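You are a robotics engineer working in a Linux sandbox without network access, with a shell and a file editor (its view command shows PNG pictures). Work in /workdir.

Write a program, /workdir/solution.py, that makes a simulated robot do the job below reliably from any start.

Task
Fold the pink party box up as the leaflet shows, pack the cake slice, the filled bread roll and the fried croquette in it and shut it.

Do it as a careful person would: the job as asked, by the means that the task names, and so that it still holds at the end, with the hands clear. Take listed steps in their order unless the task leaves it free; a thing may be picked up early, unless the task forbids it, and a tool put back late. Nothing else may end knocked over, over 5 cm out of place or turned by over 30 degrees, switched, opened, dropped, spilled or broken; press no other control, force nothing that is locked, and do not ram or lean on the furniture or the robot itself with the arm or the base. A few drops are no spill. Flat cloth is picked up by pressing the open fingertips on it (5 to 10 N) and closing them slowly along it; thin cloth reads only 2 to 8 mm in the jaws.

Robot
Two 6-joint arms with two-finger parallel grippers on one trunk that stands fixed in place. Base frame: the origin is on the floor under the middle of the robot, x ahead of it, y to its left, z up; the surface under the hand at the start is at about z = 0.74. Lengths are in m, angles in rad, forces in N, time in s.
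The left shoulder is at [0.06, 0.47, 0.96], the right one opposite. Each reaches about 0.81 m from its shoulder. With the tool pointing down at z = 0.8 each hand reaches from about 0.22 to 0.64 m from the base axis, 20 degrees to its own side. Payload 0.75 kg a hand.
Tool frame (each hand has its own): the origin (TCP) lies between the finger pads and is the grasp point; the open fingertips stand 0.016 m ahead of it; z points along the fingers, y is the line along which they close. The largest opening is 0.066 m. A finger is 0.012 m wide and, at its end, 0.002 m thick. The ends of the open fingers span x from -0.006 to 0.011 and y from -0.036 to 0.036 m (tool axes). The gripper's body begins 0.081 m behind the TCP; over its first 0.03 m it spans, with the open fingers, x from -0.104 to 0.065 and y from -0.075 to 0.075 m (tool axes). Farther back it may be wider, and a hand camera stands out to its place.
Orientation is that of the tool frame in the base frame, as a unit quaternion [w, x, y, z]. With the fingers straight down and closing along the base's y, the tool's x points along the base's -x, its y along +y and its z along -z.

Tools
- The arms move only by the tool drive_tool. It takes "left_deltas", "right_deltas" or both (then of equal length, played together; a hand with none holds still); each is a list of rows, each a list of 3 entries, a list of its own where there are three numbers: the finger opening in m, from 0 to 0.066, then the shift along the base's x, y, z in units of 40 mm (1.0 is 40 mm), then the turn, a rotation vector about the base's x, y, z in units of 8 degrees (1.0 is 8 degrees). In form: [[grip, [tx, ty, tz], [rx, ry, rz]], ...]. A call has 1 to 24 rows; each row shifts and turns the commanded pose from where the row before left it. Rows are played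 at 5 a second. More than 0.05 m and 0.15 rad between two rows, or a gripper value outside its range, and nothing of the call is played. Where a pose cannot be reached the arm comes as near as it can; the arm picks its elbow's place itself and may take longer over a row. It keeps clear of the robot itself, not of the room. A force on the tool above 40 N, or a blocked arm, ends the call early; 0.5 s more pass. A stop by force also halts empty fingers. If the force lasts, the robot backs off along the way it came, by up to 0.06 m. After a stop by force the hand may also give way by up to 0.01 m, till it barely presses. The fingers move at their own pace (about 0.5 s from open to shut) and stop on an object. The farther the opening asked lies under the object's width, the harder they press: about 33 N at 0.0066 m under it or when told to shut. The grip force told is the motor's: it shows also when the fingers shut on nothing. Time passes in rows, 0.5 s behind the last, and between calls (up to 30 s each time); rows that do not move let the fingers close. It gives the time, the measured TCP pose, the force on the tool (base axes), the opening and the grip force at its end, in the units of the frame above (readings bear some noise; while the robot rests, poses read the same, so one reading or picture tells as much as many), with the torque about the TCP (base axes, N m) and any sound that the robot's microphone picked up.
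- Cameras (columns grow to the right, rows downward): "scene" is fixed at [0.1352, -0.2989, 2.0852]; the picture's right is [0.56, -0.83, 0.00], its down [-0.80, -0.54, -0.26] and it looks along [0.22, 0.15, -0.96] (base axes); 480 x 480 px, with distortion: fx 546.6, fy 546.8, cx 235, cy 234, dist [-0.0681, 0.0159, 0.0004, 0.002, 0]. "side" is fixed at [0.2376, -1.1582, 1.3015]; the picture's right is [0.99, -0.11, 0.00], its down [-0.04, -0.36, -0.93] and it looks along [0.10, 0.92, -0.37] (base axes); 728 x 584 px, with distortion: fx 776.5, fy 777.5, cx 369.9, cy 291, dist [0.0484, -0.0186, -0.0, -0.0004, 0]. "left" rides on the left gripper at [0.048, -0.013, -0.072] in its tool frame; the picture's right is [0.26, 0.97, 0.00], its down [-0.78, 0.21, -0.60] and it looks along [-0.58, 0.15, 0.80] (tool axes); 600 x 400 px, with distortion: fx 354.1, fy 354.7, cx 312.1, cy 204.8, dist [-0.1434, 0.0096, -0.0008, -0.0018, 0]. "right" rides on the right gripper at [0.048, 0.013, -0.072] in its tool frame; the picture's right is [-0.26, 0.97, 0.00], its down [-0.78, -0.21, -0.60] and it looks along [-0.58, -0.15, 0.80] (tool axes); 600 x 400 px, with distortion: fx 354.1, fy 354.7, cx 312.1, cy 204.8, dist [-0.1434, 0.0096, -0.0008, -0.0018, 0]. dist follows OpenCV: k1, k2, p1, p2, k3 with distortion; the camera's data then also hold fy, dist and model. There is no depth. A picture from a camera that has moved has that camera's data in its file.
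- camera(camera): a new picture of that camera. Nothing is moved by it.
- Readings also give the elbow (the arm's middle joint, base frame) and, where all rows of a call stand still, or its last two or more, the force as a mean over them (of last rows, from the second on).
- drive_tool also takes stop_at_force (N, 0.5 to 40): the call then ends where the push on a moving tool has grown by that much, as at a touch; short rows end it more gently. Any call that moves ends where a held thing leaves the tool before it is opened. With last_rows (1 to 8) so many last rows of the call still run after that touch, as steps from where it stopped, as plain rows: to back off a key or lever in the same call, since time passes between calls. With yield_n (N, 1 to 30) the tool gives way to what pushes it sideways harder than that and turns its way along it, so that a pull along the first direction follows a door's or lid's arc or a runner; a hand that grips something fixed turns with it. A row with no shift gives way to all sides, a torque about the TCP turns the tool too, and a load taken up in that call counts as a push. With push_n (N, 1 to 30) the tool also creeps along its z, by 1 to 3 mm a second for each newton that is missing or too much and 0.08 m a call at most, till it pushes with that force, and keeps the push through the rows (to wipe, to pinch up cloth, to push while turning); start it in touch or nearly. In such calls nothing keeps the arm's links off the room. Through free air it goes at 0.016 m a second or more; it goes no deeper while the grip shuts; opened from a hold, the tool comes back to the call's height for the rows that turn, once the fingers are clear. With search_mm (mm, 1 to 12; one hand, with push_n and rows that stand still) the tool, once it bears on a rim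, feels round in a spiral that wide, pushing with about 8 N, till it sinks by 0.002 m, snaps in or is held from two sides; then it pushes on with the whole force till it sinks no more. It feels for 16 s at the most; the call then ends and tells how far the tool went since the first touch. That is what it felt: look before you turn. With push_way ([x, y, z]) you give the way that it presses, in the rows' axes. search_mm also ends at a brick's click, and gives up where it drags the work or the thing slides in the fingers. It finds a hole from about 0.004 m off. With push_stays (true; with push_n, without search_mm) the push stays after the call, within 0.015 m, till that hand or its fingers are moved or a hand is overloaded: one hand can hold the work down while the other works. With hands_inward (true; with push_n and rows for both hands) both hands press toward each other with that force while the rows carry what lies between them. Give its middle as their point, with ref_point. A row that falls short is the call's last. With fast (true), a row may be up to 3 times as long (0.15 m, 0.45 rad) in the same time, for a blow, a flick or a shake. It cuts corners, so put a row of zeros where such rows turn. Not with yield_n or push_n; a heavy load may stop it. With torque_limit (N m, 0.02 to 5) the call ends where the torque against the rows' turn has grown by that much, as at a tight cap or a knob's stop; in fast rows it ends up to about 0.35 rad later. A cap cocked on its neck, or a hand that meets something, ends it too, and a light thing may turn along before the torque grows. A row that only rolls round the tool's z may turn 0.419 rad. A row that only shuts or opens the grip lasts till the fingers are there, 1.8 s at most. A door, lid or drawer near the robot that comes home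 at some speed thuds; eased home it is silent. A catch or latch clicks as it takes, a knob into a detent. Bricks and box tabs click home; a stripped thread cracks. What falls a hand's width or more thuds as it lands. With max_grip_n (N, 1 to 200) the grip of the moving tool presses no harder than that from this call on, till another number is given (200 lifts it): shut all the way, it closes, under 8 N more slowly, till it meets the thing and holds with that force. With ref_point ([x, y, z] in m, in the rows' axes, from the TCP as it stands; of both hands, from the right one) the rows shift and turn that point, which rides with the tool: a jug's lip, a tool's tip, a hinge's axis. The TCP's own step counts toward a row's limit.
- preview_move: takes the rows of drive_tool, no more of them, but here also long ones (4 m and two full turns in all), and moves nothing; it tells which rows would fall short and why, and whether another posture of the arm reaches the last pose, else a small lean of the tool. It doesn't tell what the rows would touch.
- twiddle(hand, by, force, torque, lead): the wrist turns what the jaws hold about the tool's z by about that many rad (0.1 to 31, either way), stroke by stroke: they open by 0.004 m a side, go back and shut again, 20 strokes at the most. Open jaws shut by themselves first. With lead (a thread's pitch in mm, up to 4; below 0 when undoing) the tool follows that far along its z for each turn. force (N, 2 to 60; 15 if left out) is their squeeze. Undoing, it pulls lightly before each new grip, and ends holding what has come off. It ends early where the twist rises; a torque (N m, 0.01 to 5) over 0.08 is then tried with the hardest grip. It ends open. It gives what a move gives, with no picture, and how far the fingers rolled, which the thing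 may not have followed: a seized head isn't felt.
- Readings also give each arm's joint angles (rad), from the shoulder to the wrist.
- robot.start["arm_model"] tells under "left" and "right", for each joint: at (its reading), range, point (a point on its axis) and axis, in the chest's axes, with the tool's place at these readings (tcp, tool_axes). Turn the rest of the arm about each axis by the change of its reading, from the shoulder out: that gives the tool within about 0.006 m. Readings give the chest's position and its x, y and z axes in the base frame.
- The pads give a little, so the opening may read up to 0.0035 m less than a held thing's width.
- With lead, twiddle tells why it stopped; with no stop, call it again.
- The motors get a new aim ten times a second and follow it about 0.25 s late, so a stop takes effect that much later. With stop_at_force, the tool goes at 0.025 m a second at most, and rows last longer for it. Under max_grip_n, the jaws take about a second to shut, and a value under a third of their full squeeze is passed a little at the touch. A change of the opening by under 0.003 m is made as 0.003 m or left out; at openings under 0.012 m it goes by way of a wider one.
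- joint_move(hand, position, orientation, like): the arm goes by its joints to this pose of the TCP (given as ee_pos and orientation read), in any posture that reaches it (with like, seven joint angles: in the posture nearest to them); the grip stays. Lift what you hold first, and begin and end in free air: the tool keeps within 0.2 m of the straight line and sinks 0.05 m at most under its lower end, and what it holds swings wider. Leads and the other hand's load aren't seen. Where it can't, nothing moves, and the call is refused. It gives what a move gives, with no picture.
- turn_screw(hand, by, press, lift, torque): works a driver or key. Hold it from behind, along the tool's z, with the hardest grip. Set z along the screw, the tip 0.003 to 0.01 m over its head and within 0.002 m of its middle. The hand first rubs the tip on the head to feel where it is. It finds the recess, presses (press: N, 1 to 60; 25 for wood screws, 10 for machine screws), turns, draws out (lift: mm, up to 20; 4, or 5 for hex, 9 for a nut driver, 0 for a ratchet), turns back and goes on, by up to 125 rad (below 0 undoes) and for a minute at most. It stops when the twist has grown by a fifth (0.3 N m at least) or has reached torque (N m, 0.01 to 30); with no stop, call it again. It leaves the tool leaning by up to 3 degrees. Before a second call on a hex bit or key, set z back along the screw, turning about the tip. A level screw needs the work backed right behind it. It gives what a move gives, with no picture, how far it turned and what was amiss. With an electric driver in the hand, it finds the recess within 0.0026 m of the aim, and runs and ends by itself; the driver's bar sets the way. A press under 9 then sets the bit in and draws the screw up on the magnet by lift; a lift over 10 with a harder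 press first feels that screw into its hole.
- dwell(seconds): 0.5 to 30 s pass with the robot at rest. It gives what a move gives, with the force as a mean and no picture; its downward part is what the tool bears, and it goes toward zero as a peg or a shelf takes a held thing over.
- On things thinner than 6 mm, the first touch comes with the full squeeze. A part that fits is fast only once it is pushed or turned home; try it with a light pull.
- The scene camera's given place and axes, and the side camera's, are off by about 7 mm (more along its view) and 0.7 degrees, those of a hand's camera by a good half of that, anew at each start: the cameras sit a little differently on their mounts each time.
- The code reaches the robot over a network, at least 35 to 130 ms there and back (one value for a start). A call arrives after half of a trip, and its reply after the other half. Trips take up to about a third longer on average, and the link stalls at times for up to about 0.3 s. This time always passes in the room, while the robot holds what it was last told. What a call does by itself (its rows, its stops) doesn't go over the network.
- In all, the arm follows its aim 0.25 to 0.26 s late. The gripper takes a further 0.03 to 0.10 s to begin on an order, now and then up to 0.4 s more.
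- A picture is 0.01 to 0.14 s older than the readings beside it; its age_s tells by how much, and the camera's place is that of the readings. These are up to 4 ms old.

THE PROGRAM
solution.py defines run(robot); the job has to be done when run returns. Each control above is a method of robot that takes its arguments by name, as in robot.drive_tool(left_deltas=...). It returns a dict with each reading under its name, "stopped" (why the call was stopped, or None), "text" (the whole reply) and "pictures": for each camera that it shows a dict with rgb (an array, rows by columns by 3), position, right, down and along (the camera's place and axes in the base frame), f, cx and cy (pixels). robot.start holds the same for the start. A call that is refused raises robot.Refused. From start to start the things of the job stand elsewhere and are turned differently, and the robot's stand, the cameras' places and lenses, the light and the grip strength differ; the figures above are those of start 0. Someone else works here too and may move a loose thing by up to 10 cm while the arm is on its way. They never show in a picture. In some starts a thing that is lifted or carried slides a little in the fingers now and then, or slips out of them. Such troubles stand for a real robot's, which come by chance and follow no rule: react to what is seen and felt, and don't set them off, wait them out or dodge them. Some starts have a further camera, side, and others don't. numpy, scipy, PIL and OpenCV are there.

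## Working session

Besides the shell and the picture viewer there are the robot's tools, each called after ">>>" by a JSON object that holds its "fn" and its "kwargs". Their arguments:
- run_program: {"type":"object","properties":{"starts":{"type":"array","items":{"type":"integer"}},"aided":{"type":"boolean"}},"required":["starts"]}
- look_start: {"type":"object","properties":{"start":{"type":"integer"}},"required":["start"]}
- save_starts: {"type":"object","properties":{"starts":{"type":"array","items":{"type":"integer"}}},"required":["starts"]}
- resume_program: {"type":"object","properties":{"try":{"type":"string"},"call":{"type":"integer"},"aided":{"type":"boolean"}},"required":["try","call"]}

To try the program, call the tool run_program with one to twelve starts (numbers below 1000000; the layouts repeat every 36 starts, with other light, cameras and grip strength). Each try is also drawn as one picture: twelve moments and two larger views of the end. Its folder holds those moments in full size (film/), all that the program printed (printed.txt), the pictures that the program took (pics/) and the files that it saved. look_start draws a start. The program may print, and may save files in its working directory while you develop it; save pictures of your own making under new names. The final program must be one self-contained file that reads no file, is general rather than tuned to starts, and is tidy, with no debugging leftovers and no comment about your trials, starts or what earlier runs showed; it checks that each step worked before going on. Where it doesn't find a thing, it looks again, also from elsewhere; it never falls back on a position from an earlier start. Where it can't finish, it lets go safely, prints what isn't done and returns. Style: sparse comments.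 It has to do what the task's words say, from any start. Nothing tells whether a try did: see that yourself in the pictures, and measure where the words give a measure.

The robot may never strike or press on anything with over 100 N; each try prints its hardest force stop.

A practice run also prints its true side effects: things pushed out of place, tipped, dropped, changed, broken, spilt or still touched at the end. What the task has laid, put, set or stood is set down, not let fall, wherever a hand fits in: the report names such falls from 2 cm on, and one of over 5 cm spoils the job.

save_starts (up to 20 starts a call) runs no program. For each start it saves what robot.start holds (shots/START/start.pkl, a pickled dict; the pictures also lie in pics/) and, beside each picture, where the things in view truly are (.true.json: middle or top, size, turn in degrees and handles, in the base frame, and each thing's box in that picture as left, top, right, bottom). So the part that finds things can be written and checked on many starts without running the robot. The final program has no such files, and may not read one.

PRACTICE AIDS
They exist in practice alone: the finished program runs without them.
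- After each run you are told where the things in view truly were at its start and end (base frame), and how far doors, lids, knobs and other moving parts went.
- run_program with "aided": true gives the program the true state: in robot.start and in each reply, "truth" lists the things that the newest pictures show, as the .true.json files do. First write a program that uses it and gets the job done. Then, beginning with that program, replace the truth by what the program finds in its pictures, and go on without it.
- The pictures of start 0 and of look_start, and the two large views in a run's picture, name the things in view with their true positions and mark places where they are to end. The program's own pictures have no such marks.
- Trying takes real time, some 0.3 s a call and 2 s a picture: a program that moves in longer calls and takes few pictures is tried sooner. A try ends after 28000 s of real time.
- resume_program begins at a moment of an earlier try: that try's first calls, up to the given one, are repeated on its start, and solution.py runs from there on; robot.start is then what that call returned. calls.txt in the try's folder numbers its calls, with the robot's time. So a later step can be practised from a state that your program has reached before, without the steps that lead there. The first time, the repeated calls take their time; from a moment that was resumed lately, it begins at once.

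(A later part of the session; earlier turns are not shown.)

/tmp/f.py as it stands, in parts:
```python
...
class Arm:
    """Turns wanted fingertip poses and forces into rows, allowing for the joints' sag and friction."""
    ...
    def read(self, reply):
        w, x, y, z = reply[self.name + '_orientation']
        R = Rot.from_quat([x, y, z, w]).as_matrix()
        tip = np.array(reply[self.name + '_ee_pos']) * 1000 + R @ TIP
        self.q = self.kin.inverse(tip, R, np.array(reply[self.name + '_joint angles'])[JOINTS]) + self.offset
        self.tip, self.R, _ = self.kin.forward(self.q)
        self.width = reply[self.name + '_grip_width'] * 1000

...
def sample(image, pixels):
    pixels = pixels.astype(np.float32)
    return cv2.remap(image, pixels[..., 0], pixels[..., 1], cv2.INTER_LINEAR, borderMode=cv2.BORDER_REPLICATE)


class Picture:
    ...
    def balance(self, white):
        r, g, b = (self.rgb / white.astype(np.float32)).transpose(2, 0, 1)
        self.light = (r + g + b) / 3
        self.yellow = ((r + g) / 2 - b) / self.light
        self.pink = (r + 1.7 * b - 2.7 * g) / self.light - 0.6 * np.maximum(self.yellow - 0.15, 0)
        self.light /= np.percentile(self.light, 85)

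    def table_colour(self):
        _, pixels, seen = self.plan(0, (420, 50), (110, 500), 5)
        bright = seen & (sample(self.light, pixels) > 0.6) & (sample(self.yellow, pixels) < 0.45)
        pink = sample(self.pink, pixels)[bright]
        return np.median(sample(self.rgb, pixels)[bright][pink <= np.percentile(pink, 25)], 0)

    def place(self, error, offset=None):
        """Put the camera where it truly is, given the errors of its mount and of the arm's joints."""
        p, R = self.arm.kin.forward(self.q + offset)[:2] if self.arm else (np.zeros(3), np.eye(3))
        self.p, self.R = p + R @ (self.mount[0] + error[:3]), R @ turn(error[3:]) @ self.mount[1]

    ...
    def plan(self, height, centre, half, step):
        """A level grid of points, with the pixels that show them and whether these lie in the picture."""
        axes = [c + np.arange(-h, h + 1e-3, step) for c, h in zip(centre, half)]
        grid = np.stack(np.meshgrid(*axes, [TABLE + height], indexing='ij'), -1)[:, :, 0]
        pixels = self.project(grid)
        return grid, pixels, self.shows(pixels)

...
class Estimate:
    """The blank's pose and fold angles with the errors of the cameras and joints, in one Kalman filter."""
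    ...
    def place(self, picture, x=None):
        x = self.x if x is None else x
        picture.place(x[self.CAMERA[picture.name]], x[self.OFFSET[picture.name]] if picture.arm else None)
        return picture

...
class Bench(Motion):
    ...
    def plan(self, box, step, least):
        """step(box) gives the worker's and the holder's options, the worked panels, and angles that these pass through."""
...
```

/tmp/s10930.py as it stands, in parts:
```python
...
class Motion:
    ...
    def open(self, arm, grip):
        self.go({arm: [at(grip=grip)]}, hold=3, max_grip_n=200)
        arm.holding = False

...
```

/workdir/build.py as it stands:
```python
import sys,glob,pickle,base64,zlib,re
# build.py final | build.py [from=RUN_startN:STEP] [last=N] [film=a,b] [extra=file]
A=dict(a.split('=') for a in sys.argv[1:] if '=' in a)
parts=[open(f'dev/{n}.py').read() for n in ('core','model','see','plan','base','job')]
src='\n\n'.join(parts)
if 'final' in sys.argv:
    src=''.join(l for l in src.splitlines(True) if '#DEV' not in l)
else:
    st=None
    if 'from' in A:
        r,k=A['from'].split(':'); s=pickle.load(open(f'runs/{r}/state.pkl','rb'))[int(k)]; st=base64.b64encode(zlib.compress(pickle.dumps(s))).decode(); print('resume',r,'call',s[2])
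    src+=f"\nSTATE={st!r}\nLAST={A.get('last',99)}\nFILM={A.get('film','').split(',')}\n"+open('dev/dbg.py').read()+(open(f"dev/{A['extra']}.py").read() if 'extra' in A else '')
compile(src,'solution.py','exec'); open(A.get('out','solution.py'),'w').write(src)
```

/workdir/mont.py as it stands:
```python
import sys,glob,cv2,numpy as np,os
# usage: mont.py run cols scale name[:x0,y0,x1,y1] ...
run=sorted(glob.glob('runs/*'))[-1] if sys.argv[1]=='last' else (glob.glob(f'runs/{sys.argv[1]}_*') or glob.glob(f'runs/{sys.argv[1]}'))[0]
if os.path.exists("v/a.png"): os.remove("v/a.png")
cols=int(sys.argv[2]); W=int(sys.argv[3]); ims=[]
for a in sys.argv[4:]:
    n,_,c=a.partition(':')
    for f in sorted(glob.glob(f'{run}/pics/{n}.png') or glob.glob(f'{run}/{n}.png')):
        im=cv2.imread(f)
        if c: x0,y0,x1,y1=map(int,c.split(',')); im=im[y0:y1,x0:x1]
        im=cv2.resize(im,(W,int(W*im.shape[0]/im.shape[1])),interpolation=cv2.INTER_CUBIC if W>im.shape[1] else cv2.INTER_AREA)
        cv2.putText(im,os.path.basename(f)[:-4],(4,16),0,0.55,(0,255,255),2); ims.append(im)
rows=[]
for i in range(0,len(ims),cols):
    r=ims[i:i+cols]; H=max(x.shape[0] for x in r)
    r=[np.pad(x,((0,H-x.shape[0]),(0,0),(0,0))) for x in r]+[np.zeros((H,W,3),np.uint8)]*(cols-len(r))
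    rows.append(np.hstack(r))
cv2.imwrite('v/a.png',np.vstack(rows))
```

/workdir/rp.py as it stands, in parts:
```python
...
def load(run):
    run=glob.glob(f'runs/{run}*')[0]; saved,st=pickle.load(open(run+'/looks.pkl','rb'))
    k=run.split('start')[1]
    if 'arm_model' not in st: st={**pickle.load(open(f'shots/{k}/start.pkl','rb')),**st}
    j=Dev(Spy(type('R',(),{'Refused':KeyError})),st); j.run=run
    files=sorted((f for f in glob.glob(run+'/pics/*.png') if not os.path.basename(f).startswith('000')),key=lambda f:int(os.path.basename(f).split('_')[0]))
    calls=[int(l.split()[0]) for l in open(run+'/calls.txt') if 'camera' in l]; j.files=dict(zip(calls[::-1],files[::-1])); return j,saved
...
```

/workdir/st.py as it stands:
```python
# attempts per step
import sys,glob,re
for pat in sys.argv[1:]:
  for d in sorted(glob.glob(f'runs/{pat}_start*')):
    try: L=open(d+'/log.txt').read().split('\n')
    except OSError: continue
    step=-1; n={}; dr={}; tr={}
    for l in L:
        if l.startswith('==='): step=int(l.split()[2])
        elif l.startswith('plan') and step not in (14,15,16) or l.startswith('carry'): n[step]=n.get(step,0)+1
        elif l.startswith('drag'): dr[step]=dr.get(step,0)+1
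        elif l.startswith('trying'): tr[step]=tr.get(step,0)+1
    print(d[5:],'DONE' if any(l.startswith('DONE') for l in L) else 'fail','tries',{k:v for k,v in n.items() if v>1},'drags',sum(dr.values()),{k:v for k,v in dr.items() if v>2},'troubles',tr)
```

>>> {"fn": "run_program", "kwargs": {"starts": [21,22,23,24,26,28], "aided": true}}

```text
start 21: the program ran to its end; ended at 1202 s after 545 calls; force stops 0; side effects: none; picture: runs/077_start21/film.png
truly, at the start (base frame, m): pink party box middle [0.472, 0.189, 0.741], turned -17.0 degrees; cake slice middle [0.353, -0.209, 0.754], turned -139.0 degrees; pink party box inside top [0.472, 0.19, 0.743], turned -17.0 degrees; filled bread roll middle [0.432, -0.088, 0.754], turned -10.0 degrees; fried croquette middle [0.516, -0.133, 0.75], turned -50.0 degrees; pink party box left front ear middle [0.339, 0.133, 0.741], turned to -0.0 degrees (shut 90.0, open 0.0); pink party box left side middle [0.366, 0.222, 0.741], turned to -0.0 degrees (shut 90.0, open 0.0); pink party box front wall middle [0.443, 0.097, 0.741], turned to -0.0 degrees (shut 90.0, open 0.0); pink party box wall top middle [0.434, 0.066, 0.741], turned to -0.0 degrees (shut 90.0, open 0.0); pink party box inner wall middle [0.424, 0.036, 0.741], turned to -0.0 degrees (shut 90.0, open 0.0); pink party box left back ear middle [0.394, 0.31, 0.741], turned to 0.0 degrees (shut 90.0, open 0.0); pink party box back wall middle [0.5, 0.28, 0.741], turned to -0.0 degrees (shut 90.0, open 0.0); pink party box right front ear middle [0.55, 0.067, 0.741], turned to -0.0 degrees (shut 90.0, open 0.0); pink party box right side middle [0.578, 0.156, 0.741], turned to -0.0 degrees (shut 90.0, open 0.0); pink party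 box left lid wing middle [0.434, 0.399, 0.741], turned to 0.0 degrees (shut 90.0, open 0.0); pink party box right back ear middle [0.605, 0.244, 0.741], turned to 0.0 degrees (shut 90.0, open 0.0)
truly, at the end (base frame, m): pink party box middle [0.387, 0.009, 0.741], turned 0.0 degrees; cake slice middle [0.418, 0.003, 0.757], turned 179.0 degrees; pink party box inside top [0.387, 0.011, 0.743], turned 0.0 degrees; filled bread roll middle [0.347, 0.003, 0.757], turned -16.0 degrees; fried croquette middle [0.394, 0.046, 0.753], turned -1.0 degrees; pink party box wall top middle [0.386, -0.055, 0.8], turned to 79.5 degrees (shut 90.0, open 0.0); pink party box left front ear middle [0.334, -0.054, 0.77], turned to 89.6 degrees (shut 90.0, open 0.0); pink party box front wall middle [0.386, -0.058, 0.771], turned to 89.6 degrees (shut 90.0, open 0.0); pink party box inner wall middle [0.386, -0.051, 0.772], turned to 99.7 degrees (shut 90.0, open 0.0); pink party box lid flap middle [0.386, -0.046, 0.768], turned to 84.8 degrees (shut 90.0, open 0.0); pink party box left side middle [0.305, 0.01, 0.771], turned to 90.0 degrees (shut 90.0, open 0.0); pink party box left lid wing middle [0.31, 0.015, 0.775], turned to 91.8 degrees (shut 90.0, open 0.0); pink party box right front ear middle [0.438, -0.055, 0.77], turned to 89.6 degrees (shut 90.0, open 0.0); pink party box lid middle [0.387, 0.016, 0.796], turned to 95.0 degrees (shut 90.0, open 0.0); pink party box left back ear middle [0.335, 0.073, 0.77], turned to 89.7 degrees (shut 90.0, open 0.0); pink party box back wall middle [0.387, 0.076, 0.771], turned to 88.0 degrees (shut 90.0, open 0.0)
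truly, parts that move: pink party box left front ear turns from 90 (shut) to 0 (open) degrees: -0 at the start, -77.6 to 157.7 on the way, 89.6 at the end; pink party box left side turns from 90 (shut) to 0 (open) degrees: -0 at the start, -0 to 160.8 on the way, 90 at the end; pink party box front wall turns from 90 (shut) to 0 (open) degrees: -0 at the start, -0.1 to 90.5 on the way, 89.6 at the end; pink party box wall top turns from 90 (shut) to 0 (open) degrees: -0 at the start, -0.5 to 97.2 on the way, 79.5 at the end; pink party box inner wall turns from 90 (shut) to 0 (open) degrees: -0 at the start, -0.4 to 110.5 on the way, 99.7 at the end; pink party box left back ear turns from 90 (shut) to 0 (open) degrees: 0 at the start, -77.5 to 170.4 on the way, 89.7 at the end; pink party box back wall turns from 90 (shut) to 0 (open) degrees: -0 at the start, -0.3 to 90.5 on the way, 88 at the end; pink party box right front ear turns from 90 (shut) to 0 (open) degrees: -0 at the start, -41.8 to 151.5 on the way, 89.6 at the end
1 trying again: the cake slice is not where it should be
17 DONE at call 545 cpu 222

start 22: the program ran to its end; ended at 169 s after 72 calls; force stops 0; side effects: none; picture: runs/077_start22/film.png
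truly, at the start (base frame, m): pink party box middle [0.405, 0.223, 0.741], turned -14.0 degrees; cake slice middle [0.309, 0.011, 0.754], turned -25.0 degrees; pink party box inside top [0.406, 0.224, 0.743], turned -14.0 degrees; filled bread roll middle [0.416, -0.06, 0.754], turned 164.0 degrees; fried croquette middle [0.538, 0.004, 0.75], turned 51.0 degrees; pink party box back wall middle [0.428, 0.316, 0.741], turned to -0.0 degrees (shut 90.0, open 0.0); pink party box left back ear middle [0.32, 0.339, 0.741], turned to 0.0 degrees (shut 90.0, open 0.0); pink party box lid middle [0.449, 0.404, 0.741], turned to -0.0 degrees (shut 90.0, open 0.0); pink party box left lid wing middle [0.354, 0.43, 0.741], turned to 0.0 degrees (shut 90.0, open 0.0); pink party box left side middle [0.298, 0.249, 0.741], turned to -0.0 degrees (shut 90.0, open 0.0); pink party box lid flap middle [0.47, 0.487, 0.741], turned to -0.0 degrees (shut 90.0, open 0.0); pink party box right back ear middle [0.534, 0.286, 0.741], turned to 0.0 degrees (shut 90.0, open 0.0); pink party box right lid wing middle [0.545, 0.383, 0.741], turned to 0.0 degrees (shut 90.0, open 0.0); pink party box inner wall middle [0.367, 0.067, 0.741], turned to -0.0 degrees (shut 90.0, open 0.0); pink party box wall top middle [0.375, 0.098, 0.741], turned to -0.0 degrees (shut 90.0, open 0.0); pink party box right side middle [0.513, 0.196, 0.741], turned to -0.0 degrees (shut 90.0, open 0.0)
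truly, at the end (base frame, m): pink party box middle [0.405, 0.223, 0.741], turned -14.0 degrees; cake slice middle [0.309, 0.011, 0.754], turned -25.0 degrees; pink party box inside top [0.406, 0.224, 0.743], turned -14.0 degrees; filled bread roll middle [0.416, -0.06, 0.754], turned 164.0 degrees; fried croquette middle [0.538, 0.004, 0.75], turned 51.0 degrees; pink party box left lid wing middle [0.354, 0.43, 0.741], turned to 0.0 degrees (shut 90.0, open 0.0); pink party box lid flap middle [0.47, 0.487, 0.741], turned to -0.0 degrees (shut 90.0, open 0.0); pink party box lid middle [0.449, 0.404, 0.741], turned to -0.0 degrees (shut 90.0, open 0.0); pink party box left back ear middle [0.32, 0.339, 0.741], turned to 0.0 degrees (shut 90.0, open 0.0); pink party box back wall middle [0.428, 0.316, 0.741], turned to -0.0 degrees (shut 90.0, open 0.0); pink party box right lid wing middle [0.545, 0.383, 0.741], turned to 0.0 degrees (shut 90.0, open 0.0); pink party box left side middle [0.298, 0.249, 0.741], turned to -0.0 degrees (shut 90.0, open 0.0); pink party box right back ear middle [0.534, 0.286, 0.741], turned to 0.0 degrees (shut 90.0, open 0.0)
truly, parts that move: pink party box back wall turns from 90 (shut) to 0 (open) degrees: -0 at the start, -0 to -0 on the way, -0 at the end; pink party box left back ear turns from 90 (shut) to 0 (open) degrees: 0 at the start, 0 to 0 on the way, 0 at the end; pink party box lid turns from 90 (shut) to 0 (open) degrees: -0 at the start, -0 to -0 on the way, -0 at the end; pink party box left lid wing turns from 90 (shut) to 0 (open) degrees: 0 at the start, 0 to 0 on the way, 0 at the end; pink party box left side turns from 90 (shut) to 0 (open) degrees: -0 at the start, -0 to -0 on the way, -0 at the end;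 pink party box lid flap turns from 90 (shut) to 0 (open) degrees: -0 at the start, -0 to -0 on the way, -0 at the end; pink party box right back ear turns from 90 (shut) to 0 (open) degrees: 0 at the start, 0 to 0 on the way, 0 at the end; pink party box right lid wing turns from 90 (shut) to 0 (open) degrees: 0 at the start, 0 to 0 on the way, 0 at the end
1 trying again: no room is found for the bread roll
1 trying again: no room is found for the bread roll
1 trying again: no room is found for the bread roll
1 trying again: no room is found for the bread roll
1 trying again: no room is found for the bread roll
1 trying again: no room is found for the bread roll
1 NOT DONE clear the table cpu 8

start 23: the program ran to its end; ended at 1272 s after 543 calls; force stops 0; side effects: none; picture: runs/077_start23/film.png
truly, at the start (base frame, m): pink party box middle [0.364, 0.012, 0.741], turned -17.0 degrees; cake slice middle [0.566, -0.082, 0.754], turned -5.0 degrees; pink party box inside top [0.364, 0.014, 0.743], turned -17.0 degrees; filled bread roll middle [0.422, -0.28, 0.754], turned 118.0 degrees; fried croquette middle [0.276, -0.225, 0.75], turned 85.0 degrees; pink party box inner wall middle [0.318, -0.141, 0.741], turned to -0.0 degrees (shut 90.0, open 0.0); pink party box wall top middle [0.327, -0.11, 0.741], turned to -0.0 degrees (shut 90.0, open 0.0); pink party box right front ear middle [0.443, -0.108, 0.741], turned to -0.0 degrees (shut 90.0, open 0.0); pink party box front wall middle [0.336, -0.079, 0.741], turned to -0.0 degrees (shut 90.0, open 0.0); pink party box left side middle [0.257, 0.044, 0.741], turned to -0.0 degrees (shut 90.0, open 0.0); pink party box left back ear middle [0.284, 0.133, 0.741], turned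 to 0.0 degrees (shut 90.0, open 0.0); pink party box left front ear middle [0.231, -0.045, 0.741], turned to -0.0 degrees (shut 90.0, open 0.0); pink party box back wall middle [0.391, 0.104, 0.741], turned to -0.0 degrees (shut 90.0, open 0.0); pink party box right side middle [0.47, -0.019, 0.741], turned to -0.0 degrees (shut 90.0, open 0.0); pink party box left lid wing middle [0.323, 0.222, 0.741], turned to 0.0 degrees (shut 90.0, open 0.0); pink party box lid middle [0.417, 0.191, 0.741], turned to -0.0 degrees (shut 90.0, open 0.0)
truly, at the end (base frame, m): pink party box middle [0.377, 0.015, 0.741], turned 0.0 degrees; cake slice middle [0.4, 0.004, 0.757], turned 0.0 degrees; pink party box inside top [0.377, 0.016, 0.743], turned 0.0 degrees; filled bread roll middle [0.341, 0.014, 0.757], turned 107.0 degrees; fried croquette middle [0.383, 0.052, 0.753], turned 1.0 degrees; pink party box wall top middle [0.377, -0.049, 0.799], turned to 93.9 degrees (shut 90.0, open 0.0); pink party box left front ear middle [0.325, -0.049, 0.771], turned to 89.6 degrees (shut 90.0, open 0.0); pink party box front wall middle [0.377, -0.052, 0.771], turned to 89.5 degrees (shut 90.0, open 0.0); pink party box inner wall middle [0.377, -0.045, 0.77], turned to 85.3 degrees (shut 90.0, open 0.0); pink party box lid flap middle [0.377, -0.04, 0.768], turned to 84.7 degrees (shut 90.0, open 0.0); pink party box left side middle [0.296, 0.015, 0.771], turned to 90.0 degrees (shut 90.0, open 0.0); pink party box left lid wing middle [0.301, 0.02, 0.775], turned to 91.7 degrees (shut 90.0, open 0.0); pink party box right front ear middle [0.429, -0.049, 0.77], turned to 89.6 degrees (shut 90.0, open 0.0); pink party box lid middle [0.377, 0.022, 0.796], turned to 95.0 degrees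 (shut 90.0, open 0.0); pink party box left back ear middle [0.325, 0.078, 0.771], turned to 89.6 degrees (shut 90.0, open 0.0); pink party box back wall middle [0.377, 0.082, 0.771], turned to 88.0 degrees (shut 90.0, open 0.0)
truly, parts that move: pink party box inner wall turns from 90 (shut) to 0 (open) degrees: -0 at the start, -0.4 to 110.9 on the way, 85.3 at the end; pink party box wall top turns from 90 (shut) to 0 (open) degrees: -0 at the start, -0.5 to 96.8 on the way, 93.9 at the end; pink party box right front ear turns from 90 (shut) to 0 (open) degrees: -0 at the start, -77 to 153.9 on the way, 89.6 at the end; pink party box front wall turns from 90 (shut) to 0 (open) degrees: -0 at the start, -0 to 90.5 on the way, 89.5 at the end; pink party box left side turns from 90 (shut) to 0 (open) degrees: -0 at the start, -0 to 161 on the way, 90 at the end; pink party box left back ear turns from 90 (shut) to 0 (open) degrees: 0 at the start, -77.9 to 168.1 on the way, 89.6 at the end; pink party box left front ear turns from 90 (shut) to 0 (open) degrees: -0 at the start, -78 to 156.4 on the way, 89.6 at the end; pink party box back wall turns from 90 (shut) to 0 (open) degrees: -0 at the start, -0.9 to 90.6 on the way, 88 at the end
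17 DONE at call 543 cpu 255

start 24: the program ran to its end; ended at 1141 s after 505 calls; force stops 0; side effects: none; picture: runs/077_start24/film.png
truly, at the start (base frame, m): pink party box middle [0.474, 0.079, 0.741], turned -16.0 degrees; cake slice middle [0.419, -0.181, 0.754], turned -52.0 degrees; pink party box inside top [0.474, 0.081, 0.743], turned -16.0 degrees; filled bread roll middle [0.566, -0.198, 0.754], turned 11.0 degrees; fried croquette middle [0.304, -0.164, 0.75], turned -139.0 degrees; pink party box inner wall middle [0.429, -0.075, 0.741], turned to -0.0 degrees (shut 90.0, open 0.0); pink party box wall top middle [0.438, -0.044, 0.741], turned to -0.0 degrees (shut 90.0, open 0.0); pink party box front wall middle [0.447, -0.013, 0.741], turned to -0.0 degrees (shut 90.0, open 0.0); pink party box left front ear middle [0.342, 0.021, 0.741], turned to -0.0 degrees (shut 90.0, open 0.0); pink party box left side middle [0.368, 0.11, 0.741], turned to -0.0 degrees (shut 90.0, open 0.0); pink party box right front ear middle [0.554, -0.041, 0.741], turned to -0.0 degrees (shut 90.0, open 0.0); pink party box left back ear middle [0.394, 0.199, 0.741], turned to 0.0 degrees (shut 90.0, open 0.0); pink party box back wall middle [0.501, 0.171, 0.741], turned to -0.0 degrees (shut 90.0, open 0.0); pink party box right side middle [0.58, 0.048, 0.741], turned to -0.0 degrees (shut 90.0, open 0.0); pink party box left lid wing middle [0.433, 0.288, 0.741], turned to 0.0 degrees (shut 90.0, open 0.0); pink party box lid middle [0.526, 0.258, 0.741], turned to -0.0 degrees (shut 90.0, open 0.0)
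truly, at the end (base frame, m): pink party box middle [0.389, 0.005, 0.741], turned -2.0 degrees; cake slice middle [0.413, -0.002, 0.757], turned -3.0 degrees; pink party box inside top [0.389, 0.007, 0.743], turned -2.0 degrees; filled bread roll middle [0.344, 0.007, 0.757], turned 12.0 degrees; fried croquette middle [0.394, 0.044, 0.753], turned 176.0 degrees; pink party box wall top middle [0.387, -0.058, 0.8], turned to 81.2 degrees (shut 90.0, open 0.0); pink party box left front ear middle [0.335, -0.057, 0.77], turned to 89.6 degrees (shut 90.0, open 0.0); pink party box front wall middle [0.387, -0.062, 0.771], turned to 89.6 degrees (shut 90.0, open 0.0); pink party box inner wall middle [0.387, -0.055, 0.772], turned to 98.0 degrees (shut 90.0, open 0.0); pink party box lid flap middle [0.387, -0.05, 0.768], turned to 84.8 degrees (shut 90.0, open 0.0); pink party box left side middle [0.307, 0.008, 0.771], turned to 90.1 degrees (shut 90.0, open 0.0); pink party box left lid wing middle [0.312, 0.013, 0.775], turned to 91.1 degrees (shut 90.0, open 0.0); pink party box right front ear middle [0.438, -0.06, 0.77], turned to 89.6 degrees (shut 90.0, open 0.0); pink party box lid middle [0.389, 0.012, 0.796], turned to 95.0 degrees (shut 90.0, open 0.0); pink party box left back ear middle [0.339, 0.07, 0.77], turned to 90.0 degrees (shut 90.0, open 0.0); pink party box back wall middle [0.391, 0.073, 0.771], turned to 88.0 degrees (shut 90.0, open 0.0)
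truly, parts that move: pink party box inner wall turns from 90 (shut) to 0 (open) degrees: -0 at the start, -0 to 109.8 on the way, 98 at the end; pink party box wall top turns from 90 (shut) to 0 (open) degrees: -0 at the start, -0 to 96.7 on the way, 81.2 at the end; pink party box front wall turns from 90 (shut) to 0 (open) degrees: -0 at the start, -0 to 90.5 on the way, 89.6 at the end; pink party box left front ear turns from 90 (shut) to 0 (open) degrees: -0 at the start, -77.3 to 156.3 on the way, 89.6 at the end; pink party box left side turns from 90 (shut) to 0 (open) degrees: -0 at the start, -0 to 160.8 on the way, 90.1 at the end; pink party box right front ear turns from 90 (shut) to 0 (open) degrees: -0 at the start, -78 to 153.4 on the way, 89.6 at the end; pink party box left back ear turns from 90 (shut) to 0 (open) degrees: 0 at the start, -77.3 to 167.6 on the way, 90 at the end; pink party box back wall turns from 90 (shut) to 0 (open) degrees: -0 at the start, -0.6 to 90.5 on the way, 88 at the end
17 DONE at call 505 cpu 246

start 26: the program ran to its end; ended at 1172 s after 502 calls; force stops 0; side effects: none; picture: runs/077_start26/film.png
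truly, at the start (base frame, m): pink party box middle [0.308, 0.177, 0.741], turned 16.0 degrees; cake slice middle [0.483, -0.268, 0.754], turned 105.0 degrees; pink party box inside top [0.307, 0.179, 0.743], turned 16.0 degrees; filled bread roll middle [0.394, -0.119, 0.754], turned -125.0 degrees; fried croquette middle [0.503, -0.088, 0.75], turned -21.0 degrees; pink party box right front ear middle [0.439, 0.117, 0.741], turned to -0.0 degrees (shut 90.0, open 0.0); pink party box right side middle [0.414, 0.207, 0.741], turned to -0.0 degrees (shut 90.0, open 0.0); pink party box front wall middle [0.334, 0.085, 0.741], turned to -0.0 degrees (shut 90.0, open 0.0); pink party box wall top middle [0.342, 0.054, 0.741], turned to -0.0 degrees (shut 90.0, open 0.0); pink party box inner wall middle [0.351, 0.023, 0.741], turned to -0.0 degrees (shut 90.0, open 0.0); pink party box right back ear middle [0.39, 0.296, 0.741], turned to 0.0 degrees (shut 90.0, open 0.0); pink party box back wall middle [0.282, 0.269, 0.741], turned to -0.0 degrees (shut 90.0, open 0.0); pink party box left front ear middle [0.226, 0.058, 0.741], turned to -0.0 degrees (shut 90.0, open 0.0); pink party box left side middle [0.201, 0.147, 0.741], turned to -0.0 degrees (shut 90.0, open 0.0); pink party box left back ear middle [0.177, 0.237, 0.741], turned to 0.0 degrees (shut 90.0, open 0.0); pink party box right lid wing middle [0.352, 0.386, 0.741], turned to 0.0 degrees (shut 90.0, open 0.0)
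truly, at the end (base frame, m): pink party box middle [0.382, 0.005, 0.741], turned -1.0 degrees; cake slice middle [0.404, -0.006, 0.757], turned 179.0 degrees; pink party box inside top [0.382, 0.007, 0.743], turned -1.0 degrees; filled bread roll middle [0.344, 0.007, 0.757], turned -136.0 degrees; fried croquette middle [0.387, 0.043, 0.753], turned 0.0 degrees; pink party box wall top middle [0.381, -0.058, 0.8], turned to 85.0 degrees (shut 90.0, open 0.0); pink party box left front ear middle [0.329, -0.057, 0.771], turned to 89.6 degrees (shut 90.0, open 0.0); pink party box front wall middle [0.381, -0.061, 0.771], turned to 89.5 degrees (shut 90.0, open 0.0); pink party box inner wall middle [0.381, -0.054, 0.771], turned to 94.2 degrees (shut 90.0, open 0.0); pink party box lid flap middle [0.381, -0.05, 0.768], turned to 84.8 degrees (shut 90.0, open 0.0); pink party box left side middle [0.3, 0.006, 0.771], turned to 89.9 degrees (shut 90.0, open 0.0); pink party box left lid wing middle [0.305, 0.012, 0.775], turned to 90.9 degrees (shut 90.0, open 0.0); pink party box right front ear middle [0.433, -0.059, 0.77], turned to 89.6 degrees (shut 90.0, open 0.0); pink party box lid middle [0.382, 0.012, 0.796], turned to 95.0 degrees (shut 90.0, open 0.0); pink party box left back ear middle [0.331, 0.07, 0.771], turned to 89.5 degrees (shut 90.0, open 0.0); pink party box back wall middle [0.383, 0.073, 0.771], turned to 88.0 degrees (shut 90.0, open 0.0)
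truly, parts that move: pink party box right front ear turns from 90 (shut) to 0 (open) degrees: -0 at the start, -74.9 to 151.6 on the way, 89.6 at the end; pink party box right side turns from 90 (shut) to 0 (open) degrees: -0 at the start, -0 to 160.1 on the way, 90.6 at the end; pink party box front wall turns from 90 (shut) to 0 (open) degrees: -0 at the start, -0.1 to 90.5 on the way, 89.5 at the end; pink party box wall top turns from 90 (shut) to 0 (open) degrees: -0 at the start, -0.4 to 96.5 on the way, 85 at the end; pink party box inner wall turns from 90 (shut) to 0 (open) degrees: -0 at the start, -0.3 to 109.2 on the way, 94.2 at the end; pink party box right back ear turns from 90 (shut) to 0 (open) degrees: 0 at the start, -74.9 to 170 on the way, 89.5 at the end; pink party box back wall turns from 90 (shut) to 0 (open) degrees: -0 at the start, -0.5 to 90.6 on the way, 88 at the end; pink party box left front ear turns from 90 (shut) to 0 (open) degrees: -0 at the start, -77.9 to 157.4 on the way, 89.6 at the end
17 DONE at call 502 cpu 255

start 28: the program ran to its end; ended at 1112 s after 491 calls; force stops 0; side effects: none; picture: runs/077_start28/film.png
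truly, at the start (base frame, m): pink party box middle [0.444, 0.129, 0.741], turned 26.0 degrees; cake slice middle [0.441, -0.206, 0.754], turned -91.0 degrees; pink party box inside top [0.443, 0.13, 0.743], turned 26.0 degrees; filled bread roll middle [0.598, -0.184, 0.754], turned 137.0 degrees; fried croquette middle [0.448, -0.141, 0.75], turned 1.0 degrees; pink party box left side middle [0.345, 0.08, 0.741], turned to -0.0 degrees (shut 90.0, open 0.0); pink party box left back ear middle [0.304, 0.163, 0.741], turned to 0.0 degrees (shut 90.0, open 0.0); pink party box left front ear middle [0.385, -0.003, 0.741], turned to -0.0 degrees (shut 90.0, open 0.0); pink party box back wall middle [0.402, 0.215, 0.741], turned to -0.0 degrees (shut 90.0, open 0.0); pink party box front wall middle [0.486, 0.043, 0.741], turned to -0.0 degrees (shut 90.0, open 0.0); pink party box wall top middle [0.5, 0.013, 0.741], turned to -0.0 degrees (shut 90.0, open 0.0); pink party box left lid wing middle [0.273, 0.256, 0.741], turned to 0.0 degrees (shut 90.0, open 0.0); pink party box lid middle [0.362, 0.296, 0.741], turned to -0.0 degrees (shut 90.0, open 0.0); pink party box inner wall middle [0.514, -0.015, 0.741], turned to -0.0 degrees (shut 90.0, open 0.0); pink party box right side middle [0.544, 0.177, 0.741], turned to -0.0 degrees (shut 90.0, open 0.0); pink party box right back ear middle [0.503, 0.26, 0.741], turned to 0.0 degrees (shut 90.0, open 0.0)
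truly, at the end (base frame, m): pink party box middle [0.386, 0.004, 0.741], turned 0.0 degrees; cake slice middle [0.413, 0.001, 0.757], turned -180.0 degrees; pink party box inside top [0.386, 0.005, 0.743], turned 0.0 degrees; filled bread roll middle [0.343, 0.006, 0.757], turned 136.0 degrees; fried croquette middle [0.39, 0.047, 0.753], turned 3.0 degrees; pink party box wall top middle [0.386, -0.06, 0.799], turned to 94.0 degrees (shut 90.0, open 0.0); pink party box left front ear middle [0.334, -0.059, 0.77], turned to 89.6 degrees (shut 90.0, open 0.0); pink party box front wall middle [0.386, -0.063, 0.771], turned to 89.5 degrees (shut 90.0, open 0.0); pink party box inner wall middle [0.386, -0.056, 0.77], turned to 85.3 degrees (shut 90.0, open 0.0); pink party box lid flap middle [0.386, -0.051, 0.768], turned to 84.8 degrees (shut 90.0, open 0.0); pink party box left side middle [0.305, 0.004, 0.771], turned to 90.3 degrees (shut 90.0, open 0.0); pink party box left lid wing middle [0.309, 0.009, 0.775], turned to 91.0 degrees (shut 90.0, open 0.0); pink party box lid middle [0.386, 0.011, 0.796], turned to 95.0 degrees (shut 90.0, open 0.0); pink party box right front ear middle [0.437, -0.06, 0.77], turned to 89.6 degrees (shut 90.0, open 0.0); pink party box left back ear middle [0.334, 0.067, 0.77], turned to 89.5 degrees (shut 90.0, open 0.0); pink party box back wall middle [0.386, 0.071, 0.771], turned to 88.0 degrees (shut 90.0, open 0.0)
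truly, parts that move: pink party box left side turns from 90 (shut) to 0 (open) degrees: -0 at the start, -0 to 160.8 on the way, 90.3 at the end; pink party box left back ear turns from 90 (shut) to 0 (open) degrees: 0 at the start, -77.4 to 162.2 on the way, 89.5 at the end; pink party box left front ear turns from 90 (shut) to 0 (open) degrees: -0 at the start, -77.4 to 156.5 on the way, 89.6 at the end; pink party box back wall turns from 90 (shut) to 0 (open) degrees: -0 at the start, -0.8 to 90.5 on the way, 88 at the end; pink party box front wall turns from 90 (shut) to 0 (open) degrees: -0 at the start, -0 to 90.5 on the way, 89.5 at the end; pink party box wall top turns from 90 (shut) to 0 (open) degrees: -0 at the start, -0 to 96.7 on the way, 94 at the end; pink party box left lid wing turns from 90 (shut) to 0 (open) degrees: 0 at the start, 0 to 172 on the way, 91 at the end; pink party box lid turns from 90 (shut) to 0 (open) degrees: -0 at the start, -0.3 to 95 on the way, 95 at the end
16 trying again: the cake slice has moved
17 DONE at call 491 cpu 246
```

```bash
cd /workdir; python3 st.py 077; grep "^table" runs/077_start22/log.txt | head -2 | cut -c1-150; grep -B3 -A3 "^trying" runs/077_start21/log.txt runs/077_start28/log.txt | cut -d/ -f3- | cut -c1-180; python3 - <<'E'
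import pickle
s=pickle.load(open('runs/077_start22/state.pkl','rb')); print(s[1][0]['table'])
E
ls runs/077_start22/pics | grep scene.png | head -4; python3 mont.py 077_start22 2 600 001_scene 00[2-4]_scene film/00_0s
```

```text
077_start21 DONE tries {1: 4, 2: 2, 8: 3, 12: 2} drags 4 {} troubles {1: 1}
077_start22 fail tries {} drags 0 {} troubles {1: 6}
077_start23 DONE tries {1: 2, 2: 2, 8: 4} drags 6 {} troubles {}
077_start24 DONE tries {1: 3, 2: 2} drags 6 {} troubles {}
077_start26 DONE tries {1: 2, 2: 2, 8: 2} drags 5 {} troubles {}
077_start28 DONE tries {1: 3, 2: 2, 16: 2} drags 5 {} troubles {16: 1}
table 238.0 -316.0 foods cake [311.  10.] err [ 2.4 -0.8] -1 t0 brea [418. -61.] err [ 1.7 -0.9] 16 t0 croq [539.   2.] err [ 1.2 -2.1] -0 t0
table 238.0 -316.0 foods cake [310.  10.] err [ 0.9 -0.6] -0 t0 brea [417. -61.] err [ 1.1 -1.2] 16 t0 croq [539.   2.] err [ 1.  -2.2] -0 t0
log.txt-grasp cake [ 349. -210.] err [-3.9 -1.2] -0 t0
log.txt-carry [ 360. -280.] m=26 r:26(j7) c=1 z=[0. 0.] b=[0.8 0.7] 0
log.txt-  #40 carry r:e=[2 0 1] F=[-4 -5  2] g=66 |
log.txt:trying again: the cake slice is not where it should be
log.txt-  #42 let_go r:e=[1 1 0] F=[ 1 -1 -4] g=66 |
log.txt-#46 inspect 544/0 at 471,186,-17 err [-0.5 -3.3 -0.4] |
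log.txt-table 238.0 -460.0 foods cake [ 297. -216.] err [-3.1 -3.3] 1 t0 brea [430. -92.] err [-2.  -3.9] 10 t0 croq [ 514. -136.] err [-1.6 -3.4] 0 t0
--
log.txt-carry [415.   7.] m=4 r:4(things) c=2 z=[0.2 0. ] b=[-1. -0.] 0
log.txt-  #445 carry r:e=[-2  0 -1] F=[1 0 2] g=66 |
log.txt-close cake [ 448. -281.] err [6.  4.4] -0 t0 shift [ 3.4 -1. ] z [0.2 0. ]
log.txt:trying again: the cake slice has moved
log.txt-  #447 let_go r:e=[ 1 -2 -1] F=[ 4  3 -3] g=66 |
log.txt-#452 inspect 858/3 at 386,12,0 err [-0.4  6.   0.2] |
log.txt-table 234.0 -492.0 foods cake [ 443. -277.] err [1.  8.1] -0 t0 croq [389.  49.] err [-1.1  6.8] 3 t0 brea [344.  12.] err [0.2 5.9] 44 t0
{'near': np.float64(238.0), 'right': np.float64(-316.0), 'faces': array([[-0.99705449,  0.0766965 ],
       [-0.0766965 , -0.99705449],
       [ 0.0766965 ,  0.99705449]]), 'bounds': array([-627.76684752,   27.97337725,  513.64812197])}
000_scene.png
002_scene.png
005_scene.png
047_scene.png
```

View /workdir/v/a.png

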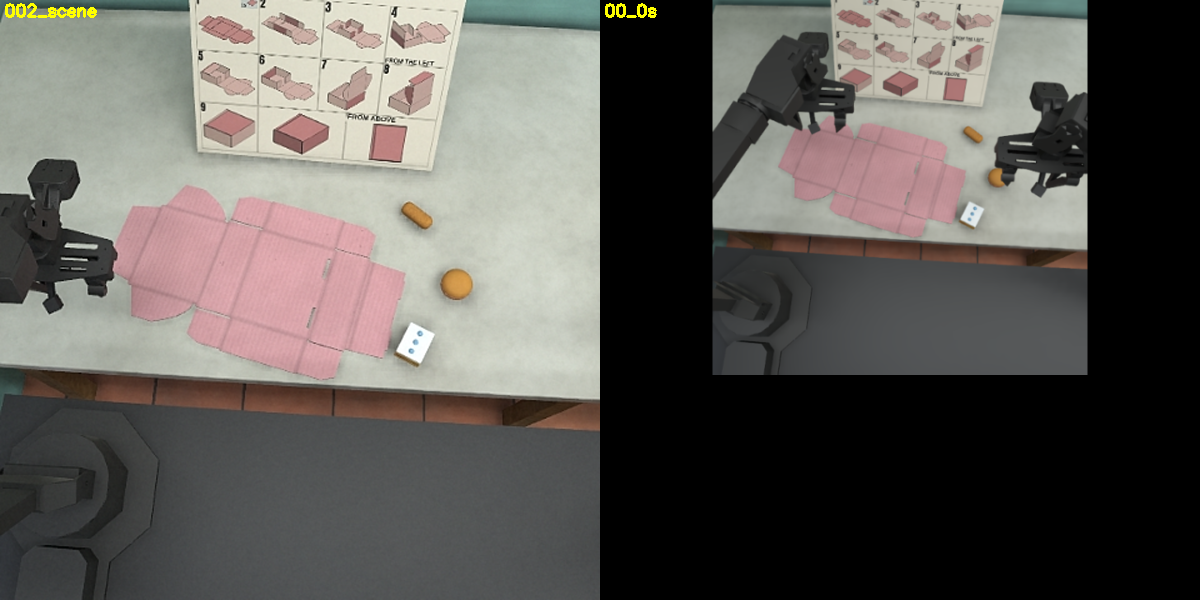

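```bash
cd /workdir; python3 build.py final out=/tmp/f.py; cat > /tmp/t2.py <<'E'
exec(open('/tmp/f.py').read())
import pickle
o=[]
for k in range(36):
    st=pickle.load(open(f'shots/{k}/start.pkl','rb')); E=Estimate(); p=E.place(Picture(st['pictures']['scene'])); p.balance(p.table_colour())
    grid,pixels,seen=p.plan(0,(420,-400),(160,500),4); y=grid[0,:,1]
    light,yellow=(sample(c,pixels) for c in (p.light,p.yellow)); top=seen&(light>0.55)&(np.abs(yellow)<0.15)
    border=y[(seen.mean(0)<0.2)].max(initial=-999); last=y[top.mean(0)>0.2].min()
    o.append(f'{k}:{last:.0f}'+('b' if last-border<14 else ''))
print(*o)
E
python3 /tmp/t2.py; ls runs/077_start22/pics | grep png | head -12 | tr '\n' ' '; python3 mont.py 077_start22 3 440 00[5-7]_right 0[1-3]*_right 000_side
```

```text
0:-564 1:-396 2:-336b 3:-492 4:-448 5:-392 6:-396 7:-504 8:-564 9:-440 10:-424 11:-528 12:-504 13:-508 14:-608 15:-488 16:-464b 17:-640 18:-552 19:-396 20:-508 21:-448 22:-296 23:-496 24:-544 25:-400 26:-516 27:-460 28:-496 29:-432 30:-540 31:-520b 32:-536 33:-460 34:-620 35:-592
000_left.png 000_right.png 000_scene.png 000_side.png 002_scene.png 005_scene.png 006_left.png 007_right.png 011_left.png 016_left.png 020_left.png 024_left.png 
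```

```bash
cd /workdir; python3 - <<'E'
import cv2,numpy as np,glob
ims=[cv2.resize(cv2.imread(glob.glob(f'shots/{k}/pics/*scene.png')[0]),(300,300),interpolation=cv2.INTER_AREA) for k in (1,2,5,19,10,25,4,29)]
r=[cv2.resize(cv2.imread(f),(400,267)) for f in ['runs/077_start22/pics/000_side.png','runs/077_start22/pics/007_right.png','runs/077_start22/pics/000_right.png']]
cv2.imwrite('v/a.png',np.vstack([np.hstack(ims[:4]),np.hstack(ims[4:]),np.hstack(r)]))
E
```

```text
(no output)
```

View /workdir/v/a.png

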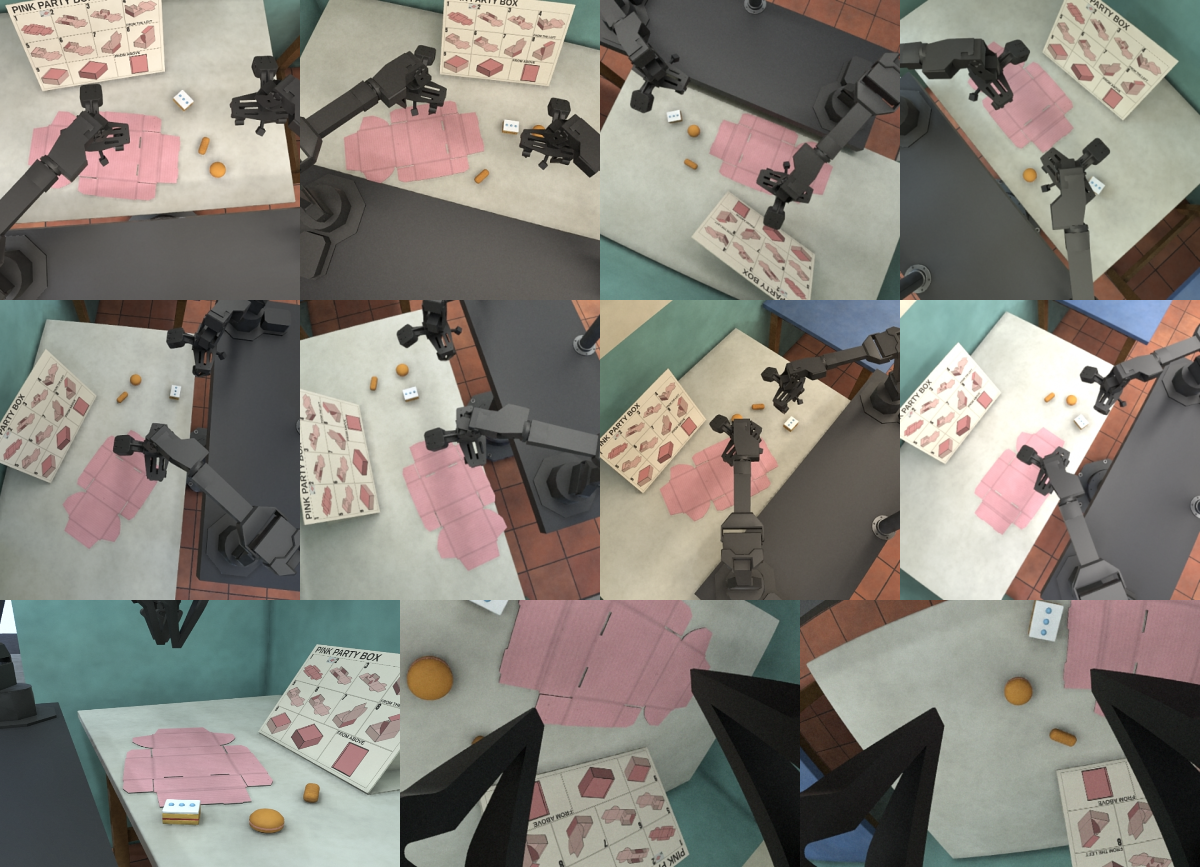

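```bash
cd /workdir; cat > /tmp/t2.py <<'E'
exec(open('/tmp/f.py').read())
import pickle,json,glob
o=[]
for k in range(36):
    st=pickle.load(open(f'shots/{k}/start.pkl','rb')); E=Estimate(); r=[]
    for n,arm in (('scene',None),('right',Arm(st,'right'))):
        p=E.place(Picture(st['pictures'][n],arm)); p.balance(p.table_colour())
        grid,pixels,seen=p.plan(0,(420,-400),(160,500),4); y=grid[0,:,1]
        light,yellow=(sample(c,pixels) for c in (p.light,p.yellow)); top=seen&(light>0.55)&(np.abs(yellow)<0.15)
        r.append(y[top.mean(0)>0.15].min(initial=0))
    T={t['name']:t for t in json.load(open(glob.glob(f'shots/{k}/pics/*scene.true.json')[0]))['things']}
    fy=[t['centre'][1]*1000 for n,t in T.items() if any(w in n for w in('cake','roll','croq'))]
    o.append(f"{k}:{r[0]:.0f}/{r[1]:.0f}(box {T['pink party box']['centre'][1]*1000:.0f} food {min(fy):.0f})")
print(*o,sep='  ')
E
python3 /tmp/t2.py
```

```text
0:-564/-540(box 23 food -286)  1:-396/-388(box 149 food -157)  2:-336/-464(box 255 food -121)  3:-496/-492(box 214 food -237)  4:-448/-452(box 163 food -167)  5:-392/-432(box 250 food -127)  6:-396/-392(box 331 food -90)  7:-504/-504(box 75 food -224)  8:-564/-560(box 191 food -286)  9:-440/-432(box 232 food -191)  10:-424/-464(box 270 food -162)  11:-528/-572(box 63 food -237)  12:-504/-496(box 137 food -228)  13:-508/-536(box 2 food -310)  14:-608/-580(box 1 food -314)  15:-488/-508(box 35 food -233)  16:-468/-568(box 101 food -242)  17:-640/-672(box 62 food -279)  18:-552/-540(box 68 food -311)  19:-396/-408(box 253 food -148)  20:-508/-440(box 217 food -154)  21:-448/-440(box 189 food -209)  22:-296/-444(box 223 food -60)  23:-496/-496(box 12 food -280)  24:-736/-504(box 79 food -198)  25:-400/-440(box 354 food -132)  26:-516/-512(box 177 food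 -268)  27:-460/-440(box 304 food -189)  28:-496/-532(box 129 food -206)  29:-432/-460(box 316 food -166)  30:-540/-532(box 61 food -290)  31:-528/-588(box 37 food -309)  32:-892/-548(box 139 food -266)  33:-460/-452(box 196 food -170)  34:-620/-592(box 119 food -304)  35:-592/-572(box 63 food -374)
```

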